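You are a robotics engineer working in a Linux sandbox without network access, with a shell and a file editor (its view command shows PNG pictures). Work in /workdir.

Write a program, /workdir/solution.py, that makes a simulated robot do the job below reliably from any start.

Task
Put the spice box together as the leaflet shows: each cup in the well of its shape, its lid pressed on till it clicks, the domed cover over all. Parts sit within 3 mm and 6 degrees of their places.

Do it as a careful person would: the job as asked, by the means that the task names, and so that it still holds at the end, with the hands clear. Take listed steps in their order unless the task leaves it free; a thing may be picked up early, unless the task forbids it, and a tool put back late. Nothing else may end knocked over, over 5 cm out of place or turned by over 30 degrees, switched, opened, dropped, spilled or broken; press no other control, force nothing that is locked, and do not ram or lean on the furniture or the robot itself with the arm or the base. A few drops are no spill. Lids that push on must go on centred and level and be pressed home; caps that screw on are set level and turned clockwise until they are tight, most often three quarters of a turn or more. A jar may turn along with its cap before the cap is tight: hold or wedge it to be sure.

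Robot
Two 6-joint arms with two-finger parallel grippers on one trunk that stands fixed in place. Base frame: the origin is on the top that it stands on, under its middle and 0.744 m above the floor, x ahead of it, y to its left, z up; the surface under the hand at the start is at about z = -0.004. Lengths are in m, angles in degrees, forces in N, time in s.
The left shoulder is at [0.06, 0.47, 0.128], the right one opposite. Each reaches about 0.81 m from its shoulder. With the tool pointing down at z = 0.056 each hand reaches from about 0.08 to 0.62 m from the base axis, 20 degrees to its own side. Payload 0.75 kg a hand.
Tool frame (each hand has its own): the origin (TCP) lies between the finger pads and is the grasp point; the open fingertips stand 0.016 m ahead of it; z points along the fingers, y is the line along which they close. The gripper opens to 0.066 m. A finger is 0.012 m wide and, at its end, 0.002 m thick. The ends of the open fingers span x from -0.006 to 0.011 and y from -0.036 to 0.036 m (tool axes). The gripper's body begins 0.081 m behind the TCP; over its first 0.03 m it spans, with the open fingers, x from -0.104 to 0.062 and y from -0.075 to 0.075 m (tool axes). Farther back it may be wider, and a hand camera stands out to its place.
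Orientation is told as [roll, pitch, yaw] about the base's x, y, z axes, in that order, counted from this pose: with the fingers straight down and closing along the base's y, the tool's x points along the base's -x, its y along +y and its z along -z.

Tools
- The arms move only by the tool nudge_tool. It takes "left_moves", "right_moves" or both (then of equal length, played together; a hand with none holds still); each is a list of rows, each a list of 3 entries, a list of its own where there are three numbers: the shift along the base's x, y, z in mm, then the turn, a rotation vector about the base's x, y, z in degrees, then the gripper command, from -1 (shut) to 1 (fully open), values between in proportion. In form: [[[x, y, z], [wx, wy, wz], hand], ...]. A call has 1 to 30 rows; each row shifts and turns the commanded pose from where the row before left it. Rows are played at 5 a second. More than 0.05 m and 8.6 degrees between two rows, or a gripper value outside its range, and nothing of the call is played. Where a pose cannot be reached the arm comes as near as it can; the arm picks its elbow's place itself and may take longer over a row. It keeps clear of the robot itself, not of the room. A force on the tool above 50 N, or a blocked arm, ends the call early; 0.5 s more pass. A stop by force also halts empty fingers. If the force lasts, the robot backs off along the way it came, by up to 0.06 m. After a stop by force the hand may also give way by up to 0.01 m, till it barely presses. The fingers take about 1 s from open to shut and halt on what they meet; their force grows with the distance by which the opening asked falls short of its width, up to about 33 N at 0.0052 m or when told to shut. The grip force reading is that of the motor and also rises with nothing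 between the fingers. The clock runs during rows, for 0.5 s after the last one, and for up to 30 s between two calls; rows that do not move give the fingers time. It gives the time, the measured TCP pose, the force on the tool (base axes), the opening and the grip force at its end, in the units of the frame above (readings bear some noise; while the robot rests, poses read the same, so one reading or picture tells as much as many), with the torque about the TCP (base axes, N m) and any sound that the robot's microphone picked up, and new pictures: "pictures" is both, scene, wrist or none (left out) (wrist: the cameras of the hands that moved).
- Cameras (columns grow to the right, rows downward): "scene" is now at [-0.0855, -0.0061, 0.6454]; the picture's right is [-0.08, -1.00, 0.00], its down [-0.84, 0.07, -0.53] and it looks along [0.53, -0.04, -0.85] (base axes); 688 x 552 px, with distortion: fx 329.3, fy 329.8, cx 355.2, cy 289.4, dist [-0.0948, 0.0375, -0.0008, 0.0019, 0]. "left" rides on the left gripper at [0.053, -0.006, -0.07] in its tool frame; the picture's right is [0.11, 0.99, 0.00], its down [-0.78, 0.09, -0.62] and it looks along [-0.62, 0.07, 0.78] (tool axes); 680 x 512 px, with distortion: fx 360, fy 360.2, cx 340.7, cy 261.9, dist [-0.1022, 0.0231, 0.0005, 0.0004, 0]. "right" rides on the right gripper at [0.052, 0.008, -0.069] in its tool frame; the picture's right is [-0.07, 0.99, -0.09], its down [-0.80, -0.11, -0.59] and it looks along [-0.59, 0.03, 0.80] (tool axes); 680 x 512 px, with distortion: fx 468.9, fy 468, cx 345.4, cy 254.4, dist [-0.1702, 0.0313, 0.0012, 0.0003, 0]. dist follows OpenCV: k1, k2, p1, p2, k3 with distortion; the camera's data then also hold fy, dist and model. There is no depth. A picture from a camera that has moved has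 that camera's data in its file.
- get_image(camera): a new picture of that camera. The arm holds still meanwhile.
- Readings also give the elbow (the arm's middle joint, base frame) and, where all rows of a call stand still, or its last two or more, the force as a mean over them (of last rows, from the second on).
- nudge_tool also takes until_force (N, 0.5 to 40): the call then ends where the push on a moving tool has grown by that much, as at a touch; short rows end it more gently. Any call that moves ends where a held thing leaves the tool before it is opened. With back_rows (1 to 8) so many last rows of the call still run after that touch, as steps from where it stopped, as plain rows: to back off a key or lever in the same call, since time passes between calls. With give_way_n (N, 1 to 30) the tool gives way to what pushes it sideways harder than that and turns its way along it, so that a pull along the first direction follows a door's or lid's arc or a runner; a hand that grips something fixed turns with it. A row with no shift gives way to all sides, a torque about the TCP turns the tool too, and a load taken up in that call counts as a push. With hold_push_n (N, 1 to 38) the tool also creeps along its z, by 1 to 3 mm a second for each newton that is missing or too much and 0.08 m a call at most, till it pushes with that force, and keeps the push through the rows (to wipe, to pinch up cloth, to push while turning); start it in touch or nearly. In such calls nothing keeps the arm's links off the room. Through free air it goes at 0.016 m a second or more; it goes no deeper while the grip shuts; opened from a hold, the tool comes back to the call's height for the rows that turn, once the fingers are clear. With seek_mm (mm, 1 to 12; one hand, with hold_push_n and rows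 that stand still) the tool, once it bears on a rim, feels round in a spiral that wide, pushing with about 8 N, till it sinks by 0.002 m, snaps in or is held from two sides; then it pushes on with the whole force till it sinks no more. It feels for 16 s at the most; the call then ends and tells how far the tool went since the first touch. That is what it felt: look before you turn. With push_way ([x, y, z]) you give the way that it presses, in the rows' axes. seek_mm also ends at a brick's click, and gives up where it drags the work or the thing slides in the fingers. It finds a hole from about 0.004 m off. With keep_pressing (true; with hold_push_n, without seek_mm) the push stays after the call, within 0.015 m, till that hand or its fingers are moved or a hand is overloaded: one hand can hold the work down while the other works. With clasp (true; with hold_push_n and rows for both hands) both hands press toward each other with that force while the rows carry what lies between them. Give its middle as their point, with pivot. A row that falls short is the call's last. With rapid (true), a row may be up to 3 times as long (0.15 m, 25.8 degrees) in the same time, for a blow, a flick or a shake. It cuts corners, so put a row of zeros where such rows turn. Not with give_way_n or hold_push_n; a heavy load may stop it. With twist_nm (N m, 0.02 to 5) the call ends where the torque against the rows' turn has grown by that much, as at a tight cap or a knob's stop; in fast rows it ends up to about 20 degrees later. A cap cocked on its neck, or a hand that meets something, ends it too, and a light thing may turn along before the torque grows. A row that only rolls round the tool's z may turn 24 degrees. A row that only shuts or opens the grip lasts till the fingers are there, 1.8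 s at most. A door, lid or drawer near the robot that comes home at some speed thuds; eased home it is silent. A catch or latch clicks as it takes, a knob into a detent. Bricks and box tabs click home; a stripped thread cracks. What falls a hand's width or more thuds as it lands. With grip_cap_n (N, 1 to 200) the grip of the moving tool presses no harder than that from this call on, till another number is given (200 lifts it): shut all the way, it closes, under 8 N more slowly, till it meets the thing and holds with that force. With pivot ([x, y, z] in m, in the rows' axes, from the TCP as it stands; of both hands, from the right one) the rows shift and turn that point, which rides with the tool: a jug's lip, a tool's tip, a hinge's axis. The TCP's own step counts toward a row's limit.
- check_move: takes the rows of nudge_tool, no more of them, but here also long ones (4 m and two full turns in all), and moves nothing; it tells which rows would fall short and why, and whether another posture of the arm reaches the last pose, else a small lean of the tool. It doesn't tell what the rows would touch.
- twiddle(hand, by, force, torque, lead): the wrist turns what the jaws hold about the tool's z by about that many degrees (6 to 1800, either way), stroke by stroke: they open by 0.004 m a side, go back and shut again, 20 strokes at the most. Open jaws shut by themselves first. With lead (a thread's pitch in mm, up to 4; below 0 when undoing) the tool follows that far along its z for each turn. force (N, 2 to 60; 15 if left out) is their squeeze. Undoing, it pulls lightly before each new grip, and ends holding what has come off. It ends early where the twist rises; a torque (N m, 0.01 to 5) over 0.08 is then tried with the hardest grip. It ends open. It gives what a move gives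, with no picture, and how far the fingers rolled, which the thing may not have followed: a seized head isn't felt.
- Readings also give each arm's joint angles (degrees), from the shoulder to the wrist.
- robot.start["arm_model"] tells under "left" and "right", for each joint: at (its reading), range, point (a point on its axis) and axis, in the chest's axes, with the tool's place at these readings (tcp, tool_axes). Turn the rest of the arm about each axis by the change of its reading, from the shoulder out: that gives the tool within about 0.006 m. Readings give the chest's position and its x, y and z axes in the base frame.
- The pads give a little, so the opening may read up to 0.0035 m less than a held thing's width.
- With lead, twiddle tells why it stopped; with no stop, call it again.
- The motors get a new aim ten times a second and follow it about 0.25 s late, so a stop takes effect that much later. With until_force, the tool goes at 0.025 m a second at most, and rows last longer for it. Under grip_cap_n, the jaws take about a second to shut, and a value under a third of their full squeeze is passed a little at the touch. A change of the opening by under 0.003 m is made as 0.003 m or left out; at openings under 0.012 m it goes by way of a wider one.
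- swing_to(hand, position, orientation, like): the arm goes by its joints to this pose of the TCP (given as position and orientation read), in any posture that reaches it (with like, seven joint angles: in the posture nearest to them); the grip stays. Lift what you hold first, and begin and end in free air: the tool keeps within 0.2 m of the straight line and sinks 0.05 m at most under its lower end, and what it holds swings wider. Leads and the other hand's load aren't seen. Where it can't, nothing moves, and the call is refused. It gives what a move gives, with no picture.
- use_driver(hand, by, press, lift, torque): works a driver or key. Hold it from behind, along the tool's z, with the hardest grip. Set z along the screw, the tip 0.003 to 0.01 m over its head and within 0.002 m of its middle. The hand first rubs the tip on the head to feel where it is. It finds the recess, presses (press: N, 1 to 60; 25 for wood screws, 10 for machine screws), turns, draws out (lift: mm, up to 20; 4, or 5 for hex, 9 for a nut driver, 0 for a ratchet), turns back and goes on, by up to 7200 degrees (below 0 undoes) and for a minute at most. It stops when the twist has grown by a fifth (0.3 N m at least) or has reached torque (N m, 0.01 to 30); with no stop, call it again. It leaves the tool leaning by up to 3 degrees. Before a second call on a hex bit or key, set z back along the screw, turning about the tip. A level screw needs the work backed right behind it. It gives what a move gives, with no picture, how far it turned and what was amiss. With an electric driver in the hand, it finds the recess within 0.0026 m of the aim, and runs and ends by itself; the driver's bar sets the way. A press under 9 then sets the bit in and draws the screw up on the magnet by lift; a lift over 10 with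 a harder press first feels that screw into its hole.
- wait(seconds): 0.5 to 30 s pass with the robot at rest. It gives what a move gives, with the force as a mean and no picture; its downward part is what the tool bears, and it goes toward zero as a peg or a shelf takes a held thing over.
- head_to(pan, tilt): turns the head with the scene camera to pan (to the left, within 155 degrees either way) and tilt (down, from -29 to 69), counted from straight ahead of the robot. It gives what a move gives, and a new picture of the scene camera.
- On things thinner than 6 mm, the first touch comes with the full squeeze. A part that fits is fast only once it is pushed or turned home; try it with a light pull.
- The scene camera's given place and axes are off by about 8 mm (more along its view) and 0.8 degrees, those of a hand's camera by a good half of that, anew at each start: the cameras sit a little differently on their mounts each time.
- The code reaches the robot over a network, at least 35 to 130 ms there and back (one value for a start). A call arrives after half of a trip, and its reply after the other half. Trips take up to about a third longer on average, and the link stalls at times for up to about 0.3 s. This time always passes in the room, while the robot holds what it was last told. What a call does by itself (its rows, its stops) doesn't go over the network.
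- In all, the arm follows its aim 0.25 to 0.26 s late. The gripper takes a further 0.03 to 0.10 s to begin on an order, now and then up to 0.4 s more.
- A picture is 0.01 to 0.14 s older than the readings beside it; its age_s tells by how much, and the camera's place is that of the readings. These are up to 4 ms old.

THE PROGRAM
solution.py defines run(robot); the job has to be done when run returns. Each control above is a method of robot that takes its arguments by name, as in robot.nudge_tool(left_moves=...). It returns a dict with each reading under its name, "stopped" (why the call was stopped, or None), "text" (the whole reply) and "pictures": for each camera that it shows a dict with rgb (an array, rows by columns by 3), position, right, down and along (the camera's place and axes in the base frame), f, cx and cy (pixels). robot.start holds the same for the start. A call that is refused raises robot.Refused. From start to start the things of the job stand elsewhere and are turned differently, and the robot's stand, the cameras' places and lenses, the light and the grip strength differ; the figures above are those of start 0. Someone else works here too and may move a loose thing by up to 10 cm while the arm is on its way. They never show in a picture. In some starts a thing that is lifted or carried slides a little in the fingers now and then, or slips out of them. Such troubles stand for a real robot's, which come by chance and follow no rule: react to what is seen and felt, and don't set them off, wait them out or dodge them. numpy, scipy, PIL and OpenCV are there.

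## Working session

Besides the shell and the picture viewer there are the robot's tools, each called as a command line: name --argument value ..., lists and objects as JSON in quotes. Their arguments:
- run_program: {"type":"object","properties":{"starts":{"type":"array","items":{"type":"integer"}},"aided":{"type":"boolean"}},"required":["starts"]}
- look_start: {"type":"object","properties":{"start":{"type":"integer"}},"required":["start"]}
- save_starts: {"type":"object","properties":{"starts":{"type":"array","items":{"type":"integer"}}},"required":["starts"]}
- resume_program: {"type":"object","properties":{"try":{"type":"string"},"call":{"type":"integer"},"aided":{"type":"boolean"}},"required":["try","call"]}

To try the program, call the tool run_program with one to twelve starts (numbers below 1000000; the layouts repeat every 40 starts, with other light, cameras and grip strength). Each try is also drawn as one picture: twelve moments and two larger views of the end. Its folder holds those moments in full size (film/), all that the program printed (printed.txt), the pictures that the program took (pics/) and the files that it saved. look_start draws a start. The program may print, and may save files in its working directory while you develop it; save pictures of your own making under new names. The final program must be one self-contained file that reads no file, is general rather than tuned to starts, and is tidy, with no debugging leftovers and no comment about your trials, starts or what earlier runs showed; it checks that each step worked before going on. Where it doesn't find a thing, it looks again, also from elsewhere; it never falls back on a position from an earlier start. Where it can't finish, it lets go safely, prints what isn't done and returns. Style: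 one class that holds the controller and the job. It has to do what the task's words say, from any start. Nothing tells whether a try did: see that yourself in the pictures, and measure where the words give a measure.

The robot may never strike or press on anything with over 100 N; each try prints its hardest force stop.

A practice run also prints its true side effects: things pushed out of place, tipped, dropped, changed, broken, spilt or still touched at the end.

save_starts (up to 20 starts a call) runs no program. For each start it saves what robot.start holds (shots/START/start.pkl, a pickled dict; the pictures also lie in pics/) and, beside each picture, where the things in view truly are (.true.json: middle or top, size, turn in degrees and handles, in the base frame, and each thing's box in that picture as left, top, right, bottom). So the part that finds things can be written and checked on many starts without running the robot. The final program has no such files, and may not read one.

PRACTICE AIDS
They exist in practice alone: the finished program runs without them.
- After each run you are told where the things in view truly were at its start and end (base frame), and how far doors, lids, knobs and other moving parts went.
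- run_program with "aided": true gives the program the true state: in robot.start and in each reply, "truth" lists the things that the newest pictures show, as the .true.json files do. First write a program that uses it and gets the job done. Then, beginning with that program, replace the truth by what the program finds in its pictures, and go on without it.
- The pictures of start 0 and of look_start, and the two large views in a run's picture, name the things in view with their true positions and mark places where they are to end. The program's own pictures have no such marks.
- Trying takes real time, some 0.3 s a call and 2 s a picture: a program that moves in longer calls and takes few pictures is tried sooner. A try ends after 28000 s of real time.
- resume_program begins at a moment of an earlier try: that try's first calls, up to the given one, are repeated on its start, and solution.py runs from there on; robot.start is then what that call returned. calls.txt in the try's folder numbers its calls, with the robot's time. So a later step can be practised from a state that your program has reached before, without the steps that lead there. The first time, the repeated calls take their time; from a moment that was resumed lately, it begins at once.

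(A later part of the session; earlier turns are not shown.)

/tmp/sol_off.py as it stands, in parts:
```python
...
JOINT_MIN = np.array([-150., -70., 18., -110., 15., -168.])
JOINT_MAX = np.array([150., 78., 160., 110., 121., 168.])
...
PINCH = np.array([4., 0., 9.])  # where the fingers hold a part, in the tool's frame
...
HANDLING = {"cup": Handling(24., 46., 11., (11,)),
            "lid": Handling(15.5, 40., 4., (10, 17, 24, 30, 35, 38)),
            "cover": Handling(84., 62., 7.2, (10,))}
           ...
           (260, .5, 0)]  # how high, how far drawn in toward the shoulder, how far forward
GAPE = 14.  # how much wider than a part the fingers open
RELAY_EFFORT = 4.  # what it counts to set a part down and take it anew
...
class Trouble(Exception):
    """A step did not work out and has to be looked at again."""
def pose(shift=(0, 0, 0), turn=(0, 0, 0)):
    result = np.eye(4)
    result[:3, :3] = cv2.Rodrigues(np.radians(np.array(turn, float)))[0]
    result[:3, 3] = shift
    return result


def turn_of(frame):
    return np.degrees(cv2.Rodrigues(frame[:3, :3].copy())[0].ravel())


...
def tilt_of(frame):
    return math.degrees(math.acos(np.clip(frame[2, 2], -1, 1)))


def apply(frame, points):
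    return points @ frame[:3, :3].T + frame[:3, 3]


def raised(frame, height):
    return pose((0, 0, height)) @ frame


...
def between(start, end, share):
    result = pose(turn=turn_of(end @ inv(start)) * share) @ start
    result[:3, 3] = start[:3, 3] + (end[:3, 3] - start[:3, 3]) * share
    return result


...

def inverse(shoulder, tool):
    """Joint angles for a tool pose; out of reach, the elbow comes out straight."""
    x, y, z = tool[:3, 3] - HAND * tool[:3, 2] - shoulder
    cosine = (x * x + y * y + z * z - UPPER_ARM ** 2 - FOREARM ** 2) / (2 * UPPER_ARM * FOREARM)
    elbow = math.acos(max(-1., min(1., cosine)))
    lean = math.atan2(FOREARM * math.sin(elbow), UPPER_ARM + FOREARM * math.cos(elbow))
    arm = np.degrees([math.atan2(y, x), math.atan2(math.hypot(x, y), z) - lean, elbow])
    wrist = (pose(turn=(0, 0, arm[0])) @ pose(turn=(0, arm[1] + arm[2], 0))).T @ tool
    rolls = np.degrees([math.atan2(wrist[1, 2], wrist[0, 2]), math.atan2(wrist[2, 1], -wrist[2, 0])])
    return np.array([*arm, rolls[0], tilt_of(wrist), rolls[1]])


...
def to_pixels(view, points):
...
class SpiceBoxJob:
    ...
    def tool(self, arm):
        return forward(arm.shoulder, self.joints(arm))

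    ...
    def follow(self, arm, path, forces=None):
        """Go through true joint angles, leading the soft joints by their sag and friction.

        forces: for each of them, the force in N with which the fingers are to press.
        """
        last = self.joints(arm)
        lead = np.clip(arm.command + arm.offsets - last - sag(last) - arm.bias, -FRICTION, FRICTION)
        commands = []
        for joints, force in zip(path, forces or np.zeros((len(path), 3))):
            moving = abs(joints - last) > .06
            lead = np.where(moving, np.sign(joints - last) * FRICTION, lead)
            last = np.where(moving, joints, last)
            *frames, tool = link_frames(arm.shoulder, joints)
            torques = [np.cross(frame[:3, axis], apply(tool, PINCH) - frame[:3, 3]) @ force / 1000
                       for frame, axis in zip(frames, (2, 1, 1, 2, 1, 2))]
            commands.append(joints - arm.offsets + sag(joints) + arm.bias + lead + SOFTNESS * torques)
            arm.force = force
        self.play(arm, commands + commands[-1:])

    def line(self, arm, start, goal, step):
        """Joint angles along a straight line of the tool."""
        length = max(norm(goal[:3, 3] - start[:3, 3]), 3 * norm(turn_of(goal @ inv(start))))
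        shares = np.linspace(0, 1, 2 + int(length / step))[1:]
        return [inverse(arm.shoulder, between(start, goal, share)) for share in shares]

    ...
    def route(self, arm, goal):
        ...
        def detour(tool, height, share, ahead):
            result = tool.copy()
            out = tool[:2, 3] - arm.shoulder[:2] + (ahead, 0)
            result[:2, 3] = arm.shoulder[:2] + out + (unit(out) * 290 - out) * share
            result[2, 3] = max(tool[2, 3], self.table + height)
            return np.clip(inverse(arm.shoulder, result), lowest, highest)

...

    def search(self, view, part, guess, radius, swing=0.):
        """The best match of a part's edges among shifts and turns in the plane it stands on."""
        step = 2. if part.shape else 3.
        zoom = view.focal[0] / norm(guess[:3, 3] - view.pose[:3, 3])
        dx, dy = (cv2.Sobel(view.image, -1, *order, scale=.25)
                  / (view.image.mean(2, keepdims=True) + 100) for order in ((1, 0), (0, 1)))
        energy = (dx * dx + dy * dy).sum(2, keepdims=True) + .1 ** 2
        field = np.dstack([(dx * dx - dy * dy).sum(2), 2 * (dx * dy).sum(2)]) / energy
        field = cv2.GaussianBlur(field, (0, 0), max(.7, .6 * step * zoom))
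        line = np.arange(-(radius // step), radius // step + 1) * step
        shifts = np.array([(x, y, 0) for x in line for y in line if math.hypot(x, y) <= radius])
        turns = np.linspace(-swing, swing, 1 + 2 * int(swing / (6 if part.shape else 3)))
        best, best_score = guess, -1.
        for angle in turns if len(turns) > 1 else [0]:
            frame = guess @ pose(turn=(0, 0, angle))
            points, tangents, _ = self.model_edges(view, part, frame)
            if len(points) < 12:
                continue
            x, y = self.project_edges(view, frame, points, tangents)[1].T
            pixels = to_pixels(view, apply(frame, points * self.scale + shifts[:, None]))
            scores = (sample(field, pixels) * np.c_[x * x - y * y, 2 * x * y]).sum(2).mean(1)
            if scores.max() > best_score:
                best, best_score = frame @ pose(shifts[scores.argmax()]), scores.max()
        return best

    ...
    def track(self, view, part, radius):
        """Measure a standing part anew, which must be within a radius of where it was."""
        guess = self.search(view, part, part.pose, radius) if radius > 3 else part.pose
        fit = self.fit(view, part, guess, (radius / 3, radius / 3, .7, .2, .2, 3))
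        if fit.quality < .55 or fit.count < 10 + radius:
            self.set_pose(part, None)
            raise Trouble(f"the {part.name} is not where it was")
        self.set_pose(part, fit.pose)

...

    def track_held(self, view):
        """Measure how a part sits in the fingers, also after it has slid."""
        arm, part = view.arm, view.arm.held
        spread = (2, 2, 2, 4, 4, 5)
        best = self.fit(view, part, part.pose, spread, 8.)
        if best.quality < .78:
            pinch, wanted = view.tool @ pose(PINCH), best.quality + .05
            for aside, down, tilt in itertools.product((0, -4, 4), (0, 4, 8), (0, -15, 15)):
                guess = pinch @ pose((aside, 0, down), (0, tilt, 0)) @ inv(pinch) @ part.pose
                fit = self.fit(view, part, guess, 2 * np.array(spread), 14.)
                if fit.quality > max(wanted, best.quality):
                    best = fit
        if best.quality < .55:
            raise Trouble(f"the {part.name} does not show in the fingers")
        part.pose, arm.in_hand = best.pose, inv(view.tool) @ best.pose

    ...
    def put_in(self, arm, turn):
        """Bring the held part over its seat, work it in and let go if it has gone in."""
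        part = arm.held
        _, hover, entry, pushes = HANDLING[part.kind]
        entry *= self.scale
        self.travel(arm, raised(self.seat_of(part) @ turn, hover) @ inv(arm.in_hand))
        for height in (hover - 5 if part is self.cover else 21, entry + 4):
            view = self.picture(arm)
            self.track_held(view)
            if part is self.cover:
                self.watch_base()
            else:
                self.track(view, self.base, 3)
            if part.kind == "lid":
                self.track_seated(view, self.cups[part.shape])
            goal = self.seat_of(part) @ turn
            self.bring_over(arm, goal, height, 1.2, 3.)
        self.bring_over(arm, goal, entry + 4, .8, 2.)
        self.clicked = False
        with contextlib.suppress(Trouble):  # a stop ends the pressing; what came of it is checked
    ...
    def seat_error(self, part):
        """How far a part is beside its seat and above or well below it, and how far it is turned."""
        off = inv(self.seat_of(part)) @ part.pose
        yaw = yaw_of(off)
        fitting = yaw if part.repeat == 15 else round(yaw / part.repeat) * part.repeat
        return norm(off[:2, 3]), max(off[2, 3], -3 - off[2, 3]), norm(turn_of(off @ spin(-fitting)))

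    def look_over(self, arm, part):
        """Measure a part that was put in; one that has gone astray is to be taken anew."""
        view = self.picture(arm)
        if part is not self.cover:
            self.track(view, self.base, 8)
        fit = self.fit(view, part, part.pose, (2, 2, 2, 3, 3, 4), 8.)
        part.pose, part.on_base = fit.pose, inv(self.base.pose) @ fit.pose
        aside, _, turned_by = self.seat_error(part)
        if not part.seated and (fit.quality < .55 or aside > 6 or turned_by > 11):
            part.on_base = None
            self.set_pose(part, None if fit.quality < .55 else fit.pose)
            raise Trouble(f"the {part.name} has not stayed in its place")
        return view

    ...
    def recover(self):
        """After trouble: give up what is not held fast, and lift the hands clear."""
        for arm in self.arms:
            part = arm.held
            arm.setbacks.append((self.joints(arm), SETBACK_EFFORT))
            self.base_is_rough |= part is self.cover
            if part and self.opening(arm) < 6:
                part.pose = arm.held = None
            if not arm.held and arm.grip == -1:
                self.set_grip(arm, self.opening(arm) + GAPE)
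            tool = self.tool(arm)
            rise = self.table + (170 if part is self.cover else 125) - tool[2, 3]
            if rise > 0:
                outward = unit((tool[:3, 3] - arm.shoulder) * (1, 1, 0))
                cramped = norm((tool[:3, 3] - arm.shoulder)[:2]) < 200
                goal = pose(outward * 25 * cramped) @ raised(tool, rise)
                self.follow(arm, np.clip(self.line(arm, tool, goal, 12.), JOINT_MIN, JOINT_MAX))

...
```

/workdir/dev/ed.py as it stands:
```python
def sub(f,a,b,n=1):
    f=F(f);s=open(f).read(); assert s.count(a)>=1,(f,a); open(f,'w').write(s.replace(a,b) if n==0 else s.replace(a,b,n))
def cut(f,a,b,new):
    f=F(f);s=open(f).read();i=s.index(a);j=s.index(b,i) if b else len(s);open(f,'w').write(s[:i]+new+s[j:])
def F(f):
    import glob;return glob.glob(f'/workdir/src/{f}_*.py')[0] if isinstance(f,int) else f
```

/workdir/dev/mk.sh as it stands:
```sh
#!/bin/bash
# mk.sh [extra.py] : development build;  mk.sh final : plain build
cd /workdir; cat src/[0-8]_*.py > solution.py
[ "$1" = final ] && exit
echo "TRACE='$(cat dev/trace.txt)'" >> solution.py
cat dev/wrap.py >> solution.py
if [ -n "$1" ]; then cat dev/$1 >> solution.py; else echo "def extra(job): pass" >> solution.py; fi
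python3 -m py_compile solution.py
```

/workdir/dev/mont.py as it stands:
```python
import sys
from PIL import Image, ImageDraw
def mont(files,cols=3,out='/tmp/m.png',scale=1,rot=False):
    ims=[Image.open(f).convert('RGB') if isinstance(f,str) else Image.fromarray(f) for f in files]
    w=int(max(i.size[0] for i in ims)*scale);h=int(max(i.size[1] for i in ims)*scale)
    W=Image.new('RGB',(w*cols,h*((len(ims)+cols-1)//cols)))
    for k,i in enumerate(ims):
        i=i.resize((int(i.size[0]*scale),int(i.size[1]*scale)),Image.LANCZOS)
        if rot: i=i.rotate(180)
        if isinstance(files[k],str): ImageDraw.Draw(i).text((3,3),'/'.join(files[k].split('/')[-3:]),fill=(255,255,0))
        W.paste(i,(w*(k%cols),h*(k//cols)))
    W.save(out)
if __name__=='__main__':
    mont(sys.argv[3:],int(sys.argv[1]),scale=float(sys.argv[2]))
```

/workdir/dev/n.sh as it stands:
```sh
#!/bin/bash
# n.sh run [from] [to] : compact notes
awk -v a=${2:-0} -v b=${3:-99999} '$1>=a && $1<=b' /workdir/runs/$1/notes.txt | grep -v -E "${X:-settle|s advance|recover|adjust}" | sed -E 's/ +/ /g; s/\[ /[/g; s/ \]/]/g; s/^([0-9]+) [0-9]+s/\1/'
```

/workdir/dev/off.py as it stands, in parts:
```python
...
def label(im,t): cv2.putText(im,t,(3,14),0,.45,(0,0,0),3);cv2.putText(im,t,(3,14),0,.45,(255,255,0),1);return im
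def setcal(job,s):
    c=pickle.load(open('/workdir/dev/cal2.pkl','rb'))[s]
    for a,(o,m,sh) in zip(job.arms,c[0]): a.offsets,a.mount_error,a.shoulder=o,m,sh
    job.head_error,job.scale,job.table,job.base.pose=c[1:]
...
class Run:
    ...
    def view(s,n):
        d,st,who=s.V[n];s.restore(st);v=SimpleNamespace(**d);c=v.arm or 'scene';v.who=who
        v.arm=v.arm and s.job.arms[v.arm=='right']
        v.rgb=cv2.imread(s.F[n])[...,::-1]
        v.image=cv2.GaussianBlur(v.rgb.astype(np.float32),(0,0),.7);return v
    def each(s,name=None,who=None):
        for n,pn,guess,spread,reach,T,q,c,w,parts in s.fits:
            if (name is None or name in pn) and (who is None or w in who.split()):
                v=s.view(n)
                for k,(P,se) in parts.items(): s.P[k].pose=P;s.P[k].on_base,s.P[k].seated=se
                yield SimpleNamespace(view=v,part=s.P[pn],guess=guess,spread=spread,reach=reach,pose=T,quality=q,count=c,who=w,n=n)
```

```bash
cd /workdir/dev; cat > /tmp/e.py <<'E'
import sys;sys.path.insert(0,'/workdir/dev')
from ed import *
sub(5,'''    def search(''','''    def refit(self, view, part, guess, spread, reach):
        """The best of some fits that trust the guess less and less."""
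        fits = [self.fit(view, part, guess, np.array(spread) * share, max(reach * share, 1.5))
                for share in (.25, .5, 1)]
        return max(fits, key=lambda fit: fit.quality)

    def search(''')
cut(6,'        spread = (2, 2, 2, 4, 4, 5)','        if best.quality < .55:','''        spread = (2, 2, 2, 4, 4, 5)
        best = self.refit(view, part, part.pose, spread, 8.)
        if best.quality < .78:
            pinch, wanted = view.tool @ pose(PINCH), best.quality + .08
            for aside, down, tilt in itertools.product((0, -4, 4), range(-8, 17, 4), (0, -12, 12)):
                guess = pinch @ pose((aside, 0, 0), (0, tilt, 0)) @ inv(pinch) @ part.pose
                fit = self.fit(view, part, raised(guess, -down), spread, 10.)
                if fit.quality > max(wanted, best.quality):
                    best = fit
''')
sub(6,'fit = self.fit(view, part, guess, (radius / 3, radius / 3, .7, .2, .2, 3))','fit = self.refit(view, part, guess, (radius / 3, radius / 3, .7, .2, .2, 3), 5.)')
sub(8,'fit = self.fit(view, part, part.pose, (2, 2, 2, 3, 3, 4), 8.)','fit = self.refit(view, part, part.pose, (2, 2, 2, 3, 3, 4), 8.)')
E
python3 /tmp/e.py; cat > d3.py <<'E'
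from off import *
for d in sorted(glob.glob('/workdir/runs/020_start*'))+sorted(glob.glob('/workdir/runs/018_start*')):
    R=Run(d.split('/')[-1]);j=R.job;by={}
    for f in R.fits:
        if f[8]=='track_held': by.setdefault(f[0],[]).append(f)
    for n,F in by.items():
        v=R.view(n);p=R.P[F[0][1]];g=F[0][2]
        def ch(T):
            P=v.tool@pose(PINCH);D=inv(P)@T@inv(g)@P;return D[:3,3],turn_of(D)
        p.pose=g;t0=time.time();j.track_held(v);t0=time.time()-t0;T=p.pose;q=j.fit(v,p,T,[.01]*6,1.).quality
        if norm(ch(T)[0])>3.3 or norm(ch(T)[1])>3 or q<.76:
            s=lambda T:' '.join('%.0f'%x for x in ch(T)[0])+'|'+' '.join('%.0f'%x for x in ch(T)[1])
            print(d[-11:].lstrip('/'),n,v.who[:4],p.name[:3],p.kind,'%.2f'%q,s(T).replace('-0','0'),'%.1fs'%t0)
E
python3 d3.py > /tmp/o1 &
cat > d4.py <<'E'
from off import *
rows={}
for d in sorted(glob.glob('/workdir/runs/020_start*')):
    R=Run(d.split('/')[-1]);j=R.job;last={}
    for e in R.each(who='look_over'):
        p=e.part;out=[]
        for f in (e,j.refit(e.view,p,e.guess,e.spread,e.reach)):
            p.pose=f.pose;out+=[f.quality,*j.seat_error(p)]
        last[p.name]=out
    for k,o in last.items(): rows.setdefault(k,[]).append(o)
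for k,o in rows.items(): o=np.array(o);print('%14s'%k,'mean',o.mean(0),'max',abs(o).max(0)[[1,2,3,5,6,7]],'minq',o.min(0)[[0,4]])
E
python3 d4.py; wait; cat /tmp/o1
```

```text
    square cup mean [0.88 0.66 0.33 1.17 0.89 0.66 0.2  1.13] max [1.04 1.32 3.32 1.17 1.43 3.32] minq [0.8 0.8]
     round cup mean [0.94 0.38 0.29 0.72 0.94 0.35 0.28 0.63] max [1.1  1.3  1.69 0.94 1.14 1.69] minq [0.88 0.88]
      oval cup mean [ 0.91  0.61 -0.2   1.32  0.91  0.5  -0.14  1.22] max [1.26 1.48 3.59 0.93 1.15 3.23] minq [0.82 0.87]
 hexagonal cup mean [ 0.9   0.69 -0.03  1.18  0.9   0.6   0.03  0.96] max [1.12 1.37 3.02 1.09 0.73 2.97] minq [0.84 0.84]
    square lid mean [ 0.9   0.41 -0.06  0.87  0.91  0.39 -0.04  0.72] max [0.97 1.16 1.87 0.99 0.72 1.57] minq [0.85 0.86]
     round lid mean [ 0.89  0.44 -0.01  0.58  0.9   0.4  -0.02  0.5 ] max [0.96 1.04 2.23 0.96 1.04 2.23] minq [0.81 0.81]
      oval lid mean [ 0.9   0.49 -0.16  2.21  0.9   0.45 -0.16  1.96] max [1.92 0.97 4.67 1.91 0.85 3.97] minq [0.83 0.84]
 hexagonal lid mean [ 0.88  0.9  -0.88  1.21  0.9   0.69 -0.8   0.98] max [1.67 1.45 2.06 1.24 1.28 1.66] minq [0.84 0.86]
         cover mean [ 0.84  1.33 -0.34  0.83  0.87  1.02 -0.27  0.71] max [2.08 1.22 1.49 1.95 1.43 1.43] minq [0.74 0.81]
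020_start12 420 put_ ova lid 0.92 0 0 0|1 1 3 0.1s
020_start13 399 take ova lid 0.98 3 -2 1|-1 0 4 0.0s
020_start14 272 put_ ova cup 0.95 0 0 2|0 0 4 0.1s
020_start16 484 put_ ova lid 0.70 1 0 0|0 0 0 1.5s
020_start17 212 put_ ova cup 0.71 0 1 0|1 0 0 1.4s
020_start17 229 put_ ova cup 0.87 2 0 -11|-7 6 6 1.4s
020_start17 348 take squ lid 0.94 0 0 0|0 0 4 0.1s
020_start18 483 put_ cov cover 0.92 0 0 5|0 -1 0 2.2s
020_start19 416 put_ ova lid 0.74 0 0 -1|0 0 1 1.5s
020_start3 265 put_ hex cup 0.97 0 0 5|0 -1 0 0.1s
020_start6 209 take ova cup 0.76 0 0 0|0 0 0 0.1s
020_start6 213 put_ ova cup 0.80 -2 0 9|0 0 2 0.1s
020_start6 449 take hex lid 0.94 0 -1 0|-1 1 4 0.0s
018_start10 351 put_ squ lid 0.87 0 0 0|1 0 -6 0.1s
018_start3 263 put_ hex cup 0.97 0 0 5|0 -1 0 0.1s
018_start6 211 put_ ova cup 0.94 -3 0 15|0 0 -1 1.4s
018_start8 439 put_ ova lid 0.79 -2 0 -2|-1 1 -3 0.1s
```

```bash
cd /workdir/dev; grep -h -B1 -E "press (35|38) " ../runs/020_start{13,14,6}/notes.txt | grep -B3 -A1 snap | sed -E 's/ +/ /g' | head -30; X=adjust ./n.sh 020_start3 484 562 | grep -v settle | cut -c1-150
```

```text
123 200s press 34 [ 0.6 1.5 -1.3] F [12.8 -9.9 26.9]
124 202s press 38 [ 0.6 1.4 -1.4] F [ 9.9 -6.1 37.3]
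--
341 489s TEXT ['heard: snap']
341 489s press 35 [-0.2 -0.9 -0.7] F [ 16.4 -15.9 35.2]
--
458 664s press 30 [-0.2 -0.9 0.5] F [-2.4 -3. 26.2]
459 666s press 35 [ 0.1 -0.8 0.4] F [ 3.1 3.8 29.8]
460 668s TEXT ['heard: snap']
460 668s press 38 [ 0.1 -1.5 -0.6] F [ 3.6 3.3 33.4]
--
219 317s press 34 [0.5 0.4 1.1] F [ 8. 8.6 30. ]
220 319s press 38 [0.3 0.4 0.8] F [11.5 12.7 36.8]
--
438 614s TEXT ['heard: snap']
438 614s press 35 [ 0.2 0.1 -0.4] F [-0.8 -0.9 29.2]
--
246 362s press 34 [ 0.4 -0. -1.9] F [-2. -4.5 30.6]
247 364s press 38 [ 0.5 0. -1.9] F [ 0.6 2.9 36.8]
--
350 496s TEXT ['heard: snap']
350 496s press 35 [-0.9 -0.6 -1.2] F [ -7.3 -14.7 27.4]
486 held 28 q0.69/93 [0.4 0.8 -0.7] [0.8 0.2 0.] pinch [3.4 -0.1 9.9] w21.4
487 set_down right [290. 0. -3.7][0. 0. 15.]
489 held 1 q0.82/110 [0.4 -0. 0.4] [0.1 -0.3 0.] pinch [3.5 -0.1 9.5] w21.4
493 press 3.0 [0.3 0.5 0.1] F [1.8 5.2 7.]
499 track cover q0.71/133 [0.1 0.5 0.2] [0.2 0.2 -0.] z0.2
499 advance cover
506 PLAN cover left e1.4 lean-0 final [290.1 0.5] [98.1 150.3] 3.8s
506 seat advance q0.71 [243.6 6.2 0.]
508 track base q0.86/596 [-0.3 0.1 -0.4] [0.1 0.1 -0.] z0.4
511 track cover q0.83/137 [-2. -3.2 1.3] [-0.5 0.1 -0.] z1.5
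513 track cover q0.91/143 [-0.4 0.9 1.1] [-0.5 0.1 -0.] z2.6
519 held 1 q0.88/111 [-0.7 -0.9 -0.2] [-0.8 0.1 -0.] pinch [2.3 0.5 8.7] w21.4
520 TEXT ['stopped in row 5 (left hand): the held thing left the tool; the commanded pose is now the measured one']
520 !! advance stopped in row 5 (left hand): the held thing left the tool; the commanded pose is now the measured one
520 recover
522 advance cover
528 track base q0.85/461 [0.1 -0. -0.] [0. 0.2 0.] z0.4
532 PLAN cover left e0.0 lean-0 final [286.6 -0.7] [97.9 150.4] 0.9s
532 seat advance q0.85 [241.7 6. 0.]
534 track base q0.81/444 [-0.1 0. 0.1] [0.2 0.2 -0.] z0.5
537 track cover q0.78/131 [-0.9 -0.8 1.5] [-0.2 0.3 0.] z1.5
539 track cover q0.87/138 [0.3 0.3 1.1] [-0.3 0.1 -0.] z2.7
542 held 28 q0.74/93 [0.6 -1.4 -0.7] [-1.5 -0.1 -0.] pinch [3.3 0.2 6.4] w21.2
545 held 1 q0.85/110 [0.3 0.9 -3.1] [0.3 -0.1 -0.] pinch [3.5 0.5 9.5] w21.4
548 held 1 q0.86/110 [-0.2 -0.3 -0.1] [-0.1 0.1 -0.] pinch [3.5 0.3 9.6] w21.4
552 press 6.0 0 [-0.3 1.9 0.2] F [0.6 0.2 0.8]
553 press 10 [-0. 0.2 -0.4] F [-0.7 -1.6 19.1]
555 held 28 q0.70/89 [-0.2 -2.5 -0.8] [-1.4 0.4 0.] pinch [2.8 0.5 10.4] w21.4
555 seat put_in q0.42 [2.4 -1.3 1.4]
560 seat look_over q0.74 [1.6 0.4 1.1]
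560 seat check_seated q0.74 [1.6 0.4 1.1]
560 sits cover q0.72/130 [-0.4 0.6 -0.1] [-0.2 0.1 0.]
562 real 715
```

```bash
cd /workdir/dev; cat > /tmp/e.py <<'E'
import sys;sys.path.insert(0,'/workdir/dev')
from ed import *
sub(1,'''def inverse(shoulder, tool):
    """Joint angles for a tool pose; out of reach, the elbow comes out straight."""''','''def inverse(shoulder, tool, least_bend=0.):
    """Joint angles for a tool pose; out of reach, the arm points at it with the least bend."""''')
sub(1,'elbow = math.acos(max(-1., min(1., cosine)))','elbow = max(math.acos(max(-1., min(1., cosine))), math.radians(least_bend))')
sub(1,'(10, 17, 24, 30, 35, 38)','(10, 17, 24, 29, 33, 37, 40, 43, 46)')
sub(1,'''GAPE = 14.''','''COVER_WEIGHT = 3.5  # N
GAPE = 14.''')
sub(3,'return [inverse(arm.shoulder, between(start, goal, share)) for share in shares]','return [inverse(arm.shoulder, between(start, goal, share), 12.) for share in shares]')
sub(3,'''        commands = []
        for joints, force in zip(path, forces or np.zeros((len(path), 3))):''','''        load, commands = np.array([0, 0, COVER_WEIGHT * (arm.held is self.cover)]), []
        for joints, force in zip(path, forces or [load] * len(path)):''')
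sub(4,'np.clip(inverse(arm.shoulder, result), lowest, highest)','np.clip(inverse(arm.shoulder, result, lowest[2]), lowest, highest)')
sub(8,'np.clip(self.line(arm, tool, goal, 12.), JOINT_MIN, JOINT_MAX)','np.minimum(self.line(arm, tool, goal, 12.), JOINT_MAX)')
sub(8,'''        entry *= self.scale
''','''        entry, planned = entry * self.scale, arm.in_hand
''')
sub(8,'''            self.track_held(view)
            if part is self.cover:''','''            self.track_held(view)
            if tilt_of(inv(planned) @ arm.in_hand) > 5:
                raise Trouble(f"the {part.name} has tilted in the fingers")
            if part is self.cover:''')
E
python3 /tmp/e.py; sed -i 's/finally: f=s.fits\[-1\];s.note(.  track./finally: f=max(s.fits[-3:],key=lambda f:f[6]);s.note("  track"/' wrap.py; grep -n '"  track"' wrap.py | cut -c1-120; ./mk.sh; cat > d5.py <<'E'
from off import *
ims=[]
for d in sorted(glob.glob('/workdir/runs/020_start*')+glob.glob('/workdir/runs/018_start[81]*')+glob.glob('/workdir/runs/016_start[047]')):
    try: R=Run(d.split('/')[-1]);n=[k for k,v in R.V.items() if v[0]['arm'] is None][4];v=R.view(n)
    except Exception as e: continue
    j=R.job;Y,Z=np.meshgrid(np.linspace(1,-1,380)*j.leaflet.half,np.linspace(310,0,260))
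    u=to_pixels(v,apply(j.leaflet.pose@pose((8,0,0)),np.dstack([Y*0,Y,Z])));ims.append(label(cv2.remap(v.rgb.copy(),u.astype(np.float32),None,cv2.INTER_CUBIC),d[-7:]))
mont(ims[:16],4)
E
python3 d5.py
```

```text
45:        finally: f=max(s.fits[-3:],key=lambda f:f[6]);s.note("  track",part.name,'q%.2f/%d'%f[6:8],f[5][:3,3]-old[:3,
```

View /tmp/m.png

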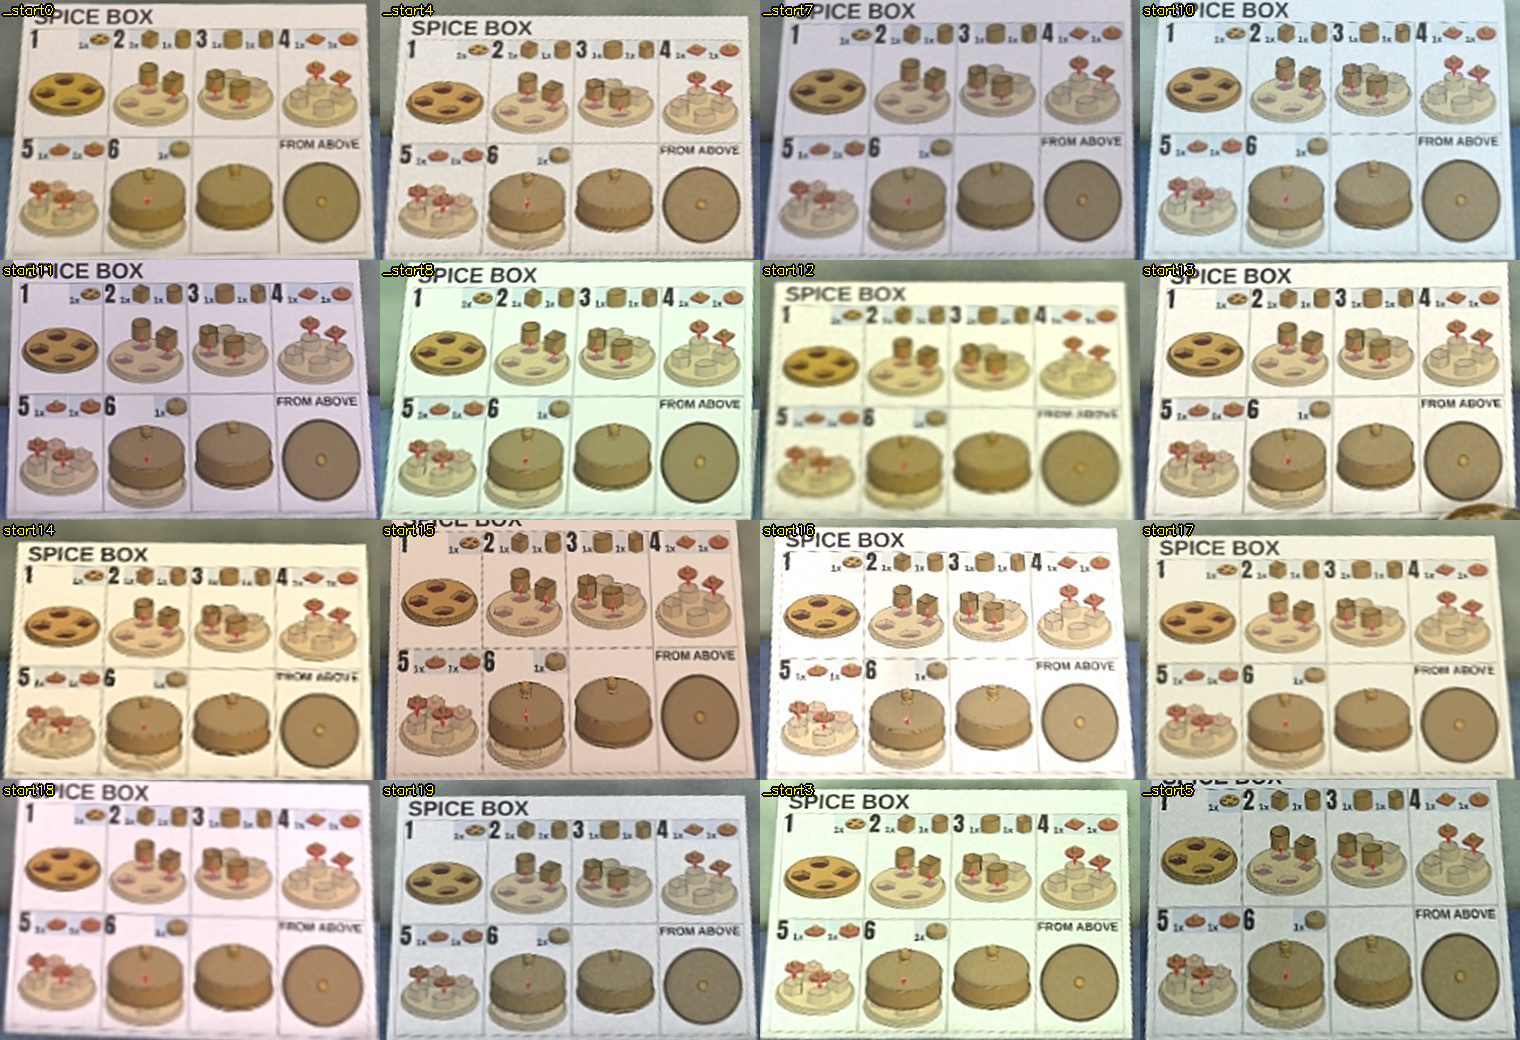

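run_program --starts '[40,41,42,43,44,45,46,47,48,49,50,17]' --aided true

```text
start 40: the program ran to its end; ended at 751 s after 530 calls; force stops 0; side effects: none; picture: runs/021_start40/film.png
truly, at the start (base frame, m): spice box base middle [0.155, -0.007, 0.003], turned 12.0 degrees; round spice cup middle [0.219, 0.346, 0.012], turned -72.0 degrees; square spice cup middle [0.09, 0.151, 0.012], turned 101.0 degrees; hexagonal spice cup middle [0.314, 0.013, 0.012], turned 30.0 degrees; oval spice cup middle [0.294, 0.22, 0.012], turned -147.0 degrees; domed cover middle [0.272, -0.248, 0.043], turned -70.0 degrees; round copper lid middle [0.17, 0.233, 0.005], turned 120.0 degrees; square copper lid middle [0.152, -0.274, 0.005], turned 27.0 degrees; hexagonal copper lid middle [0.305, -0.045, 0.005], turned 57.0 degrees; oval copper lid middle [0.051, -0.289, 0.005], turned 82.0 degrees; leaflet middle [0.508, 0.073, 0.126], turned -91.0 degrees
truly, at the end (base frame, m): spice box base middle [0.154, -0.007, 0.003], turned 12.0 degrees; round spice cup middle [0.117, 0.018, 0.017], turned -14.0 degrees; square spice cup middle [0.179, 0.03, 0.017], turned 12.0 degrees; hexagonal spice cup middle [0.13, -0.044, 0.017], turned 12.0 degrees; oval spice cup middle [0.191, -0.031, 0.017], turned -123.0 degrees; domed cover middle [0.155, -0.007, 0.051], turned -27.0 degrees; round copper lid middle [0.117, 0.018, 0.04], turned 90.0 degrees; square copper lid middle [0.179, 0.03, 0.04], turned 101.0 degrees
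Trouble: the round cup is not quite home
Trouble: the round cup is not where it was
The spice box is put together.

start 41: the program ran to its end; ended at 803 s after 551 calls; force stops 0; side effects: none; picture: runs/021_start41/film.png
truly, at the start (base frame, m): spice box base middle [0.331, -0.061, 0.002], turned -82.0 degrees; round spice cup middle [0.442, -0.034, 0.011], turned 119.0 degrees; square spice cup middle [0.195, 0.066, 0.011], turned -110.0 degrees; hexagonal spice cup middle [0.474, 0.017, 0.011], turned 148.0 degrees; oval spice cup middle [0.385, 0.142, 0.011], turned 175.0 degrees; domed cover middle [0.334, -0.351, 0.042], turned 45.0 degrees; round copper lid middle [0.134, -0.328, 0.004], turned 97.0 degrees; square copper lid middle [0.357, 0.293, 0.004], turned -139.0 degrees; hexagonal copper lid middle [0.282, -0.193, 0.004], turned 69.0 degrees; oval copper lid middle [0.161, -0.228, 0.004], turned -7.0 degrees; leaflet middle [0.603, -0.193, 0.127], turned -103.0 degrees
truly, at the end (base frame, m): spice box base middle [0.331, -0.061, 0.002], turned -82.0 degrees; round spice cup middle [0.358, -0.024, 0.016], turned 128.0 degrees; hexagonal spice cup middle [0.294, -0.034, 0.016], turned 98.0 degrees; oval spice cup middle [0.303, -0.098, 0.016], turned -37.0 degrees; domed cover middle [0.33, -0.062, 0.051], turned 84.0 degrees; square copper lid middle [0.367, -0.088, 0.039], turned 99.0 degrees; hexagonal copper lid middle [0.294, -0.034, 0.039], turned 98.0 degrees
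The spice box is put together.

start 42: the program ran to its end; ended at 833 s after 564 calls; force stops 0; side effects: none; picture: runs/021_start42/film.png
truly, at the start (base frame, m): spice box base middle [0.408, -0.074, 0.0], turned -162.0 degrees; round spice cup middle [0.176, 0.33, 0.009], turned 37.0 degrees; square spice cup middle [0.364, 0.27, 0.009], turned -93.0 degrees; hexagonal spice cup middle [0.399, 0.124, 0.009], turned -48.0 degrees; oval spice cup middle [0.206, 0.071, 0.009], turned 11.0 degrees; domed cover middle [0.403, -0.313, 0.04], turned -176.0 degrees; round copper lid middle [0.223, -0.403, 0.002], turned 37.0 degrees; square copper lid middle [0.241, -0.126, 0.002], turned -48.0 degrees; hexagonal copper lid middle [0.423, 0.376, 0.002], turned 60.0 degrees; oval copper lid middle [0.219, -0.002, 0.002], turned 57.0 degrees; leaflet middle [0.632, -0.061, 0.127], turned -80.0 degrees
truly, at the end (base frame, m): spice box base middle [0.408, -0.073, 0.0], turned -162.0 degrees; round spice cup middle [0.448, -0.093, 0.014], turned -78.0 degrees; square spice cup middle [0.388, -0.114, 0.014], turned -163.0 degrees; hexagonal spice cup middle [0.428, -0.033, 0.014], turned -42.0 degrees; oval spice cup middle [0.368, -0.053, 0.014], turned 63.0 degrees; domed cover middle [0.408, -0.075, 0.048], turned -162.0 degrees; round copper lid middle [0.448, -0.094, 0.037], turned -83.0 degrees; square copper lid middle [0.388, -0.114, 0.037], turned -72.0 degrees; hexagonal copper lid middle [0.428, -0.033, 0.037], turned 78.0 degrees; oval copper lid middle [0.368, -0.053, 0.037], turned 64.0 degrees
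The spice box is put together.

start 43: the program ran to its end; ended at 757 s after 538 calls; force stops 0; side effects: none; picture: runs/021_start43/film.png
truly, at the start (base frame, m): spice box base middle [0.094, 0.153, 0.003], turned -170.0 degrees; round spice cup middle [0.408, 0.281, 0.012], turned -170.0 degrees; square spice cup middle [0.277, 0.164, 0.012], turned -15.0 degrees; hexagonal spice cup middle [0.353, 0.341, 0.012], turned 170.0 degrees; oval spice cup middle [0.409, 0.084, 0.012], turned 163.0 degrees; domed cover middle [0.317, -0.162, 0.043], turned -171.0 degrees; round copper lid middle [0.244, 0.368, 0.005], turned 6.0 degrees; square copper lid middle [0.051, -0.143, 0.005], turned -24.0 degrees; hexagonal copper lid middle [0.21, 0.014, 0.005], turned -45.0 degrees; oval copper lid middle [-0.014, -0.171, 0.005], turned -16.0 degrees
truly, at the end (base frame, m): spice box base middle [0.094, 0.152, 0.003], turned -170.0 degrees; domed cover middle [0.094, 0.152, 0.051], turned -177.0 degrees
The spice box is put together.

start 44: the program ran to its end; ended at 706 s after 484 calls; force stops 0; side effects: none; picture: runs/021_start44/film.png
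truly, at the start (base frame, m): spice box base middle [0.36, 0.015, 0.002], turned -10.0 degrees; round spice cup middle [0.1, 0.171, 0.011], turned -110.0 degrees; square spice cup middle [0.325, 0.174, 0.011], turned -15.0 degrees; hexagonal spice cup middle [0.507, 0.302, 0.011], turned -90.0 degrees; oval spice cup middle [0.461, 0.155, 0.011], turned -98.0 degrees; domed cover middle [0.244, -0.203, 0.043], turned -93.0 degrees; round copper lid middle [0.187, -0.027, 0.004], turned 143.0 degrees; square copper lid middle [0.35, -0.342, 0.004], turned -149.0 degrees; hexagonal copper lid middle [0.024, -0.183, 0.004], turned 98.0 degrees; oval copper lid middle [0.159, 0.349, 0.004], turned -40.0 degrees; leaflet middle [0.568, -0.125, 0.119], turned -108.0 degrees
truly, at the end (base frame, m): spice box base middle [0.36, 0.015, 0.002], turned -10.0 degrees; round spice cup middle [0.334, 0.053, 0.016], turned -94.0 degrees; square spice cup middle [0.398, 0.042, 0.016], turned -10.0 degrees; hexagonal spice cup middle [0.322, -0.012, 0.016], turned -130.0 degrees; oval spice cup middle [0.386, -0.022, 0.016], turned -145.0 degrees; domed cover middle [0.359, 0.015, 0.051], turned -89.0 degrees; round copper lid middle [0.334, 0.053, 0.039], turned 165.0 degrees; square copper lid middle [0.398, 0.042, 0.039], turned 171.0 degrees; oval copper lid middle [0.386, -0.022, 0.039], turned -145.0 degrees
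The spice box is put together.

start 45: the program ran to its end; ended at 769 s after 550 calls; force stops 0; side effects: none; picture: runs/021_start45/film.png
truly, at the start (base frame, m): spice box base middle [0.341, -0.096, 0.002], turned 92.0 degrees; round spice cup middle [0.175, -0.069, 0.011], turned 175.0 degrees; square spice cup middle [0.202, 0.275, 0.011], turned -109.0 degrees; hexagonal spice cup middle [0.344, 0.093, 0.011], turned -121.0 degrees; oval spice cup middle [0.217, 0.087, 0.011], turned 107.0 degrees; domed cover middle [0.365, -0.365, 0.043], turned 134.0 degrees; round copper lid middle [0.127, 0.049, 0.004], turned -119.0 degrees; square copper lid middle [0.183, -0.345, 0.004], turned 36.0 degrees; hexagonal copper lid middle [0.199, 0.335, 0.004], turned 95.0 degrees; oval copper lid middle [0.071, -0.28, 0.004], turned 151.0 degrees
truly, at the end (base frame, m): spice box base middle [0.341, -0.096, 0.002], turned 92.0 degrees; round spice cup middle [0.309, -0.13, 0.016], turned 162.0 degrees; square spice cup middle [0.307, -0.064, 0.016], turned 92.0 degrees; hexagonal spice cup middle [0.375, -0.128, 0.016], turned -148.0 degrees; oval spice cup middle [0.373, -0.062, 0.016], turned 138.0 degrees; domed cover middle [0.341, -0.096, 0.052], turned 166.0 degrees; round copper lid middle [0.309, -0.13, 0.04], turned -178.0 degrees; square copper lid middle [0.307, -0.064, 0.04], turned -177.0 degrees; hexagonal copper lid middle [0.375, -0.128, 0.04], turned 152.0 degrees
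The spice box is put together.

start 46: the program ran to its end; ended at 746 s after 490 calls; force stops 0; side effects: none; picture: runs/021_start46/film.png
truly, at the start (base frame, m): spice box base middle [0.232, 0.006, 0.006], turned -35.0 degrees; round spice cup middle [0.239, 0.284, 0.015], turned -23.0 degrees; square spice cup middle [0.312, 0.231, 0.015], turned 158.0 degrees; hexagonal spice cup middle [0.058, 0.147, 0.015], turned 103.0 degrees; oval spice cup middle [0.415, -0.025, 0.015], turned 26.0 degrees; domed cover middle [0.35, -0.286, 0.046], turned 85.0 degrees; round copper lid middle [0.069, -0.342, 0.008], turned -85.0 degrees; square copper lid middle [0.343, -0.144, 0.008], turned -118.0 degrees; hexagonal copper lid middle [0.2, -0.289, 0.008], turned -74.0 degrees; oval copper lid middle [0.118, 0.326, 0.008], turned -95.0 degrees; leaflet middle [0.559, -0.049, 0.132], turned -96.0 degrees
truly, at the end (base frame, m): spice box base middle [0.232, 0.007, 0.006], turned -35.0 degrees; round spice cup middle [0.224, 0.052, 0.02], turned -57.0 degrees; square spice cup middle [0.277, 0.014, 0.02], turned 146.0 degrees; hexagonal spice cup middle [0.187, -0.001, 0.02], turned 25.0 degrees; oval spice cup middle [0.24, -0.038, 0.02], turned -169.0 degrees; domed cover middle [0.231, 0.007, 0.054], turned 165.0 degrees; round copper lid middle [0.224, 0.052, 0.043], turned 171.0 degrees; square copper lid middle [0.277, 0.014, 0.043], turned 145.0 degrees; oval copper lid middle [0.24, -0.038, 0.043], turned -169.0 degrees
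The spice box is put together.

start 47: the program ran to its end; ended at 695 s after 497 calls; force stops 0; side effects: none; picture: runs/021_start47/film.png
truly, at the start (base frame, m): spice box base middle [0.337, 0.019, 0.002], turned 50.0 degrees; round spice cup middle [0.374, 0.328, 0.011], turned -62.0 degrees; square spice cup middle [0.412, 0.38, 0.011], turned -26.0 degrees; hexagonal spice cup middle [0.462, 0.277, 0.011], turned -44.0 degrees; oval spice cup middle [0.263, 0.203, 0.011], turned 59.0 degrees; domed cover middle [0.265, -0.304, 0.042], turned 162.0 degrees; round copper lid middle [0.145, -0.105, 0.004], turned 61.0 degrees; square copper lid middle [0.142, 0.118, 0.004], turned 87.0 degrees; hexagonal copper lid middle [0.369, -0.164, 0.004], turned 91.0 degrees; oval copper lid middle [0.483, 0.185, 0.004], turned 96.0 degrees; leaflet middle [0.626, 0.002, 0.129], turned -103.0 degrees
truly, at the end (base frame, m): spice box base middle [0.336, 0.019, 0.002], turned 49.0 degrees; round spice cup middle [0.292, 0.016, 0.016], turned -111.0 degrees; square spice cup middle [0.332, 0.064, 0.016], turned -131.0 degrees; hexagonal spice cup middle [0.339, -0.025, 0.016], turned 169.0 degrees; oval spice cup middle [0.382, 0.023, 0.016], turned 94.0 degrees; domed cover middle [0.336, 0.019, 0.051], turned -162.0 degrees; round copper lid middle [0.292, 0.016, 0.039], turned 96.0 degrees; square copper lid middle [0.332, 0.064, 0.039], turned 140.0 degrees; hexagonal copper lid middle [0.339, -0.025, 0.039], turned 49.0 degrees; oval copper lid middle [0.382, 0.023, 0.039], turned 97.0 degrees
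The spice box is put together.

start 48: the program ran to its end; ended at 715 s after 497 calls; force stops 0; side effects: none; picture: runs/021_start48/film.png
truly, at the start (base frame, m): spice box base middle [0.282, 0.104, 0.008], turned -87.0 degrees; round spice cup middle [0.184, 0.278, 0.017], turned -93.0 degrees; square spice cup middle [0.416, 0.029, 0.017], turned -30.0 degrees; hexagonal spice cup middle [0.412, 0.331, 0.017], turned -13.0 degrees; oval spice cup middle [0.367, 0.247, 0.017], turned -28.0 degrees; domed cover middle [0.397, -0.17, 0.049], turned -92.0 degrees; round copper lid middle [0.085, -0.126, 0.009], turned 58.0 degrees; square copper lid middle [0.446, 0.265, 0.009], turned -17.0 degrees; hexagonal copper lid middle [0.17, 0.01, 0.009], turned -117.0 degrees; oval copper lid middle [0.314, -0.291, 0.009], turned -20.0 degrees; leaflet middle [0.62, 0.148, 0.132], turned -98.0 degrees
truly, at the end (base frame, m): spice box base middle [0.282, 0.104, 0.008], turned -87.0 degrees; round spice cup middle [0.314, 0.138, 0.022], turned -16.0 degrees; square spice cup middle [0.317, 0.072, 0.022], turned 3.0 degrees; hexagonal spice cup middle [0.248, 0.135, 0.022], turned -27.0 degrees; oval spice cup middle [0.25, 0.069, 0.022], turned -41.0 degrees; domed cover middle [0.282, 0.103, 0.058], turned -72.0 degrees; round copper lid middle [0.314, 0.138, 0.046], turned 136.0 degrees; square copper lid middle [0.317, 0.072, 0.046], turned 4.0 degrees; hexagonal copper lid middle [0.248, 0.135, 0.046], turned -87.0 degrees; oval copper lid middle [0.25, 0.069, 0.046], turned -40.0 degrees
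The spice box is put together.

start 49: the program ran to its end; ended at 724 s after 494 calls; force stops 0; side effects: none; picture: runs/021_start49/film.png
truly, at the start (base frame, m): spice box base middle [0.216, 0.076, 0.002], turned -65.0 degrees; round spice cup middle [0.189, 0.21, 0.011], turned 110.0 degrees; square spice cup middle [0.241, 0.284, 0.011], turned 108.0 degrees; hexagonal spice cup middle [0.168, 0.355, 0.011], turned 102.0 degrees; oval spice cup middle [0.335, 0.283, 0.011], turned -84.0 degrees; domed cover middle [0.343, -0.283, 0.041], turned -162.0 degrees; round copper lid middle [0.283, -0.105, 0.003], turned -17.0 degrees; square copper lid middle [0.386, 0.052, 0.003], turned 20.0 degrees; hexagonal copper lid middle [0.217, -0.319, 0.003], turned 69.0 degrees; oval copper lid middle [0.362, 0.207, 0.003], turned 106.0 degrees; leaflet middle [0.594, -0.072, 0.122], turned -83.0 degrees
truly, at the end (base frame, m): spice box base middle [0.216, 0.076, 0.001], turned -65.0 degrees; round spice cup middle [0.231, 0.118, 0.015], turned 104.0 degrees; square spice cup middle [0.259, 0.06, 0.015], turned 25.0 degrees; hexagonal spice cup middle [0.174, 0.092, 0.015], turned -65.0 degrees; oval spice cup middle [0.201, 0.034, 0.015], turned -20.0 degrees; domed cover middle [0.216, 0.075, 0.05], turned -76.0 degrees; round copper lid middle [0.231, 0.118, 0.038], turned -12.0 degrees; square copper lid middle [0.259, 0.06, 0.038], turned 23.0 degrees; oval copper lid middle [0.201, 0.034, 0.038], turned 162.0 degrees
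The spice box is put together.

start 50: the program ran to its end; ended at 833 s after 581 calls; force stops 0; side effects: none; picture: runs/021_start50/film.png
truly, at the start (base frame, m): spice box base middle [0.353, 0.017, 0.008], turned -51.0 degrees; round spice cup middle [0.166, 0.06, 0.017], turned -176.0 degrees; square spice cup middle [0.37, 0.215, 0.017], turned 38.0 degrees; hexagonal spice cup middle [-0.002, 0.208, 0.017], turned 27.0 degrees; oval spice cup middle [0.018, 0.107, 0.017], turned 27.0 degrees; domed cover middle [0.419, -0.319, 0.05], turned -139.0 degrees; round copper lid middle [0.158, -0.096, 0.01], turned -98.0 degrees; square copper lid middle [0.179, 0.287, 0.01], turned -90.0 degrees; hexagonal copper lid middle [0.123, -0.183, 0.01], turned 106.0 degrees; oval copper lid middle [0.431, -0.187, 0.01], turned 54.0 degrees; leaflet middle [0.576, 0.125, 0.135], turned -83.0 degrees
truly, at the end (base frame, m): spice box base middle [0.353, 0.017, 0.008], turned -51.0 degrees; round spice cup middle [0.358, 0.064, 0.022], turned -152.0 degrees; square spice cup middle [0.4, 0.012, 0.022], turned 39.0 degrees; hexagonal spice cup middle [0.305, 0.022, 0.022], turned 69.0 degrees; oval spice cup middle [0.347, -0.03, 0.022], turned 173.0 degrees; domed cover middle [0.353, 0.017, 0.059], turned -100.0 degrees; round copper lid middle [0.358, 0.064, 0.047], turned -70.0 degrees; square copper lid middle [0.4, 0.012, 0.047], turned 129.0 degrees; hexagonal copper lid middle [0.305, 0.022, 0.047], turned 69.0 degrees; oval copper lid middle [0.347, -0.03, 0.047], turned 175.0 degrees
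Trouble: stopped in row 5 (left hand): the held thing left the tool; the commanded pose is now the measured one
The spice box is put together.

start 17: the program ran to its end; ended at 767 s after 523 calls; force stops 0; side effects: none; picture: runs/021_start17/film.png
truly, at the start (base frame, m): spice box base middle [0.344, -0.058, 0.004], turned 36.0 degrees; round spice cup middle [0.213, 0.129, 0.013], turned -91.0 degrees; square spice cup middle [0.509, 0.04, 0.013], turned -137.0 degrees; hexagonal spice cup middle [0.29, 0.138, 0.013], turned 162.0 degrees; oval spice cup middle [0.251, 0.362, 0.013], turned 112.0 degrees; domed cover middle [0.486, -0.288, 0.043], turned -5.0 degrees; round copper lid middle [0.084, -0.22, 0.005], turned 108.0 degrees; square copper lid middle [0.19, -0.132, 0.005], turned -130.0 degrees; hexagonal copper lid middle [0.324, -0.467, 0.005], turned 9.0 degrees; oval copper lid middle [0.43, 0.171, 0.005], turned -153.0 degrees; leaflet middle [0.671, -0.008, 0.121], turned -78.0 degrees
truly, at the end (base frame, m): spice box base middle [0.345, -0.057, 0.004], turned 36.0 degrees; round spice cup middle [0.3, -0.051, 0.017], turned -116.0 degrees; square spice cup middle [0.352, -0.013, 0.017], turned -143.0 degrees; hexagonal spice cup middle [0.338, -0.101, 0.017], turned -144.0 degrees; oval spice cup middle [0.388, -0.064, 0.017], turned -100.0 degrees; domed cover middle [0.344, -0.058, 0.051], turned 16.0 degrees; round copper lid middle [0.3, -0.051, 0.04], turned 96.0 degrees; square copper lid middle [0.351, -0.013, 0.04], turned -143.0 degrees; oval copper lid middle [0.388, -0.064, 0.04], turned -100.0 degrees
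The spice box is put together.
```

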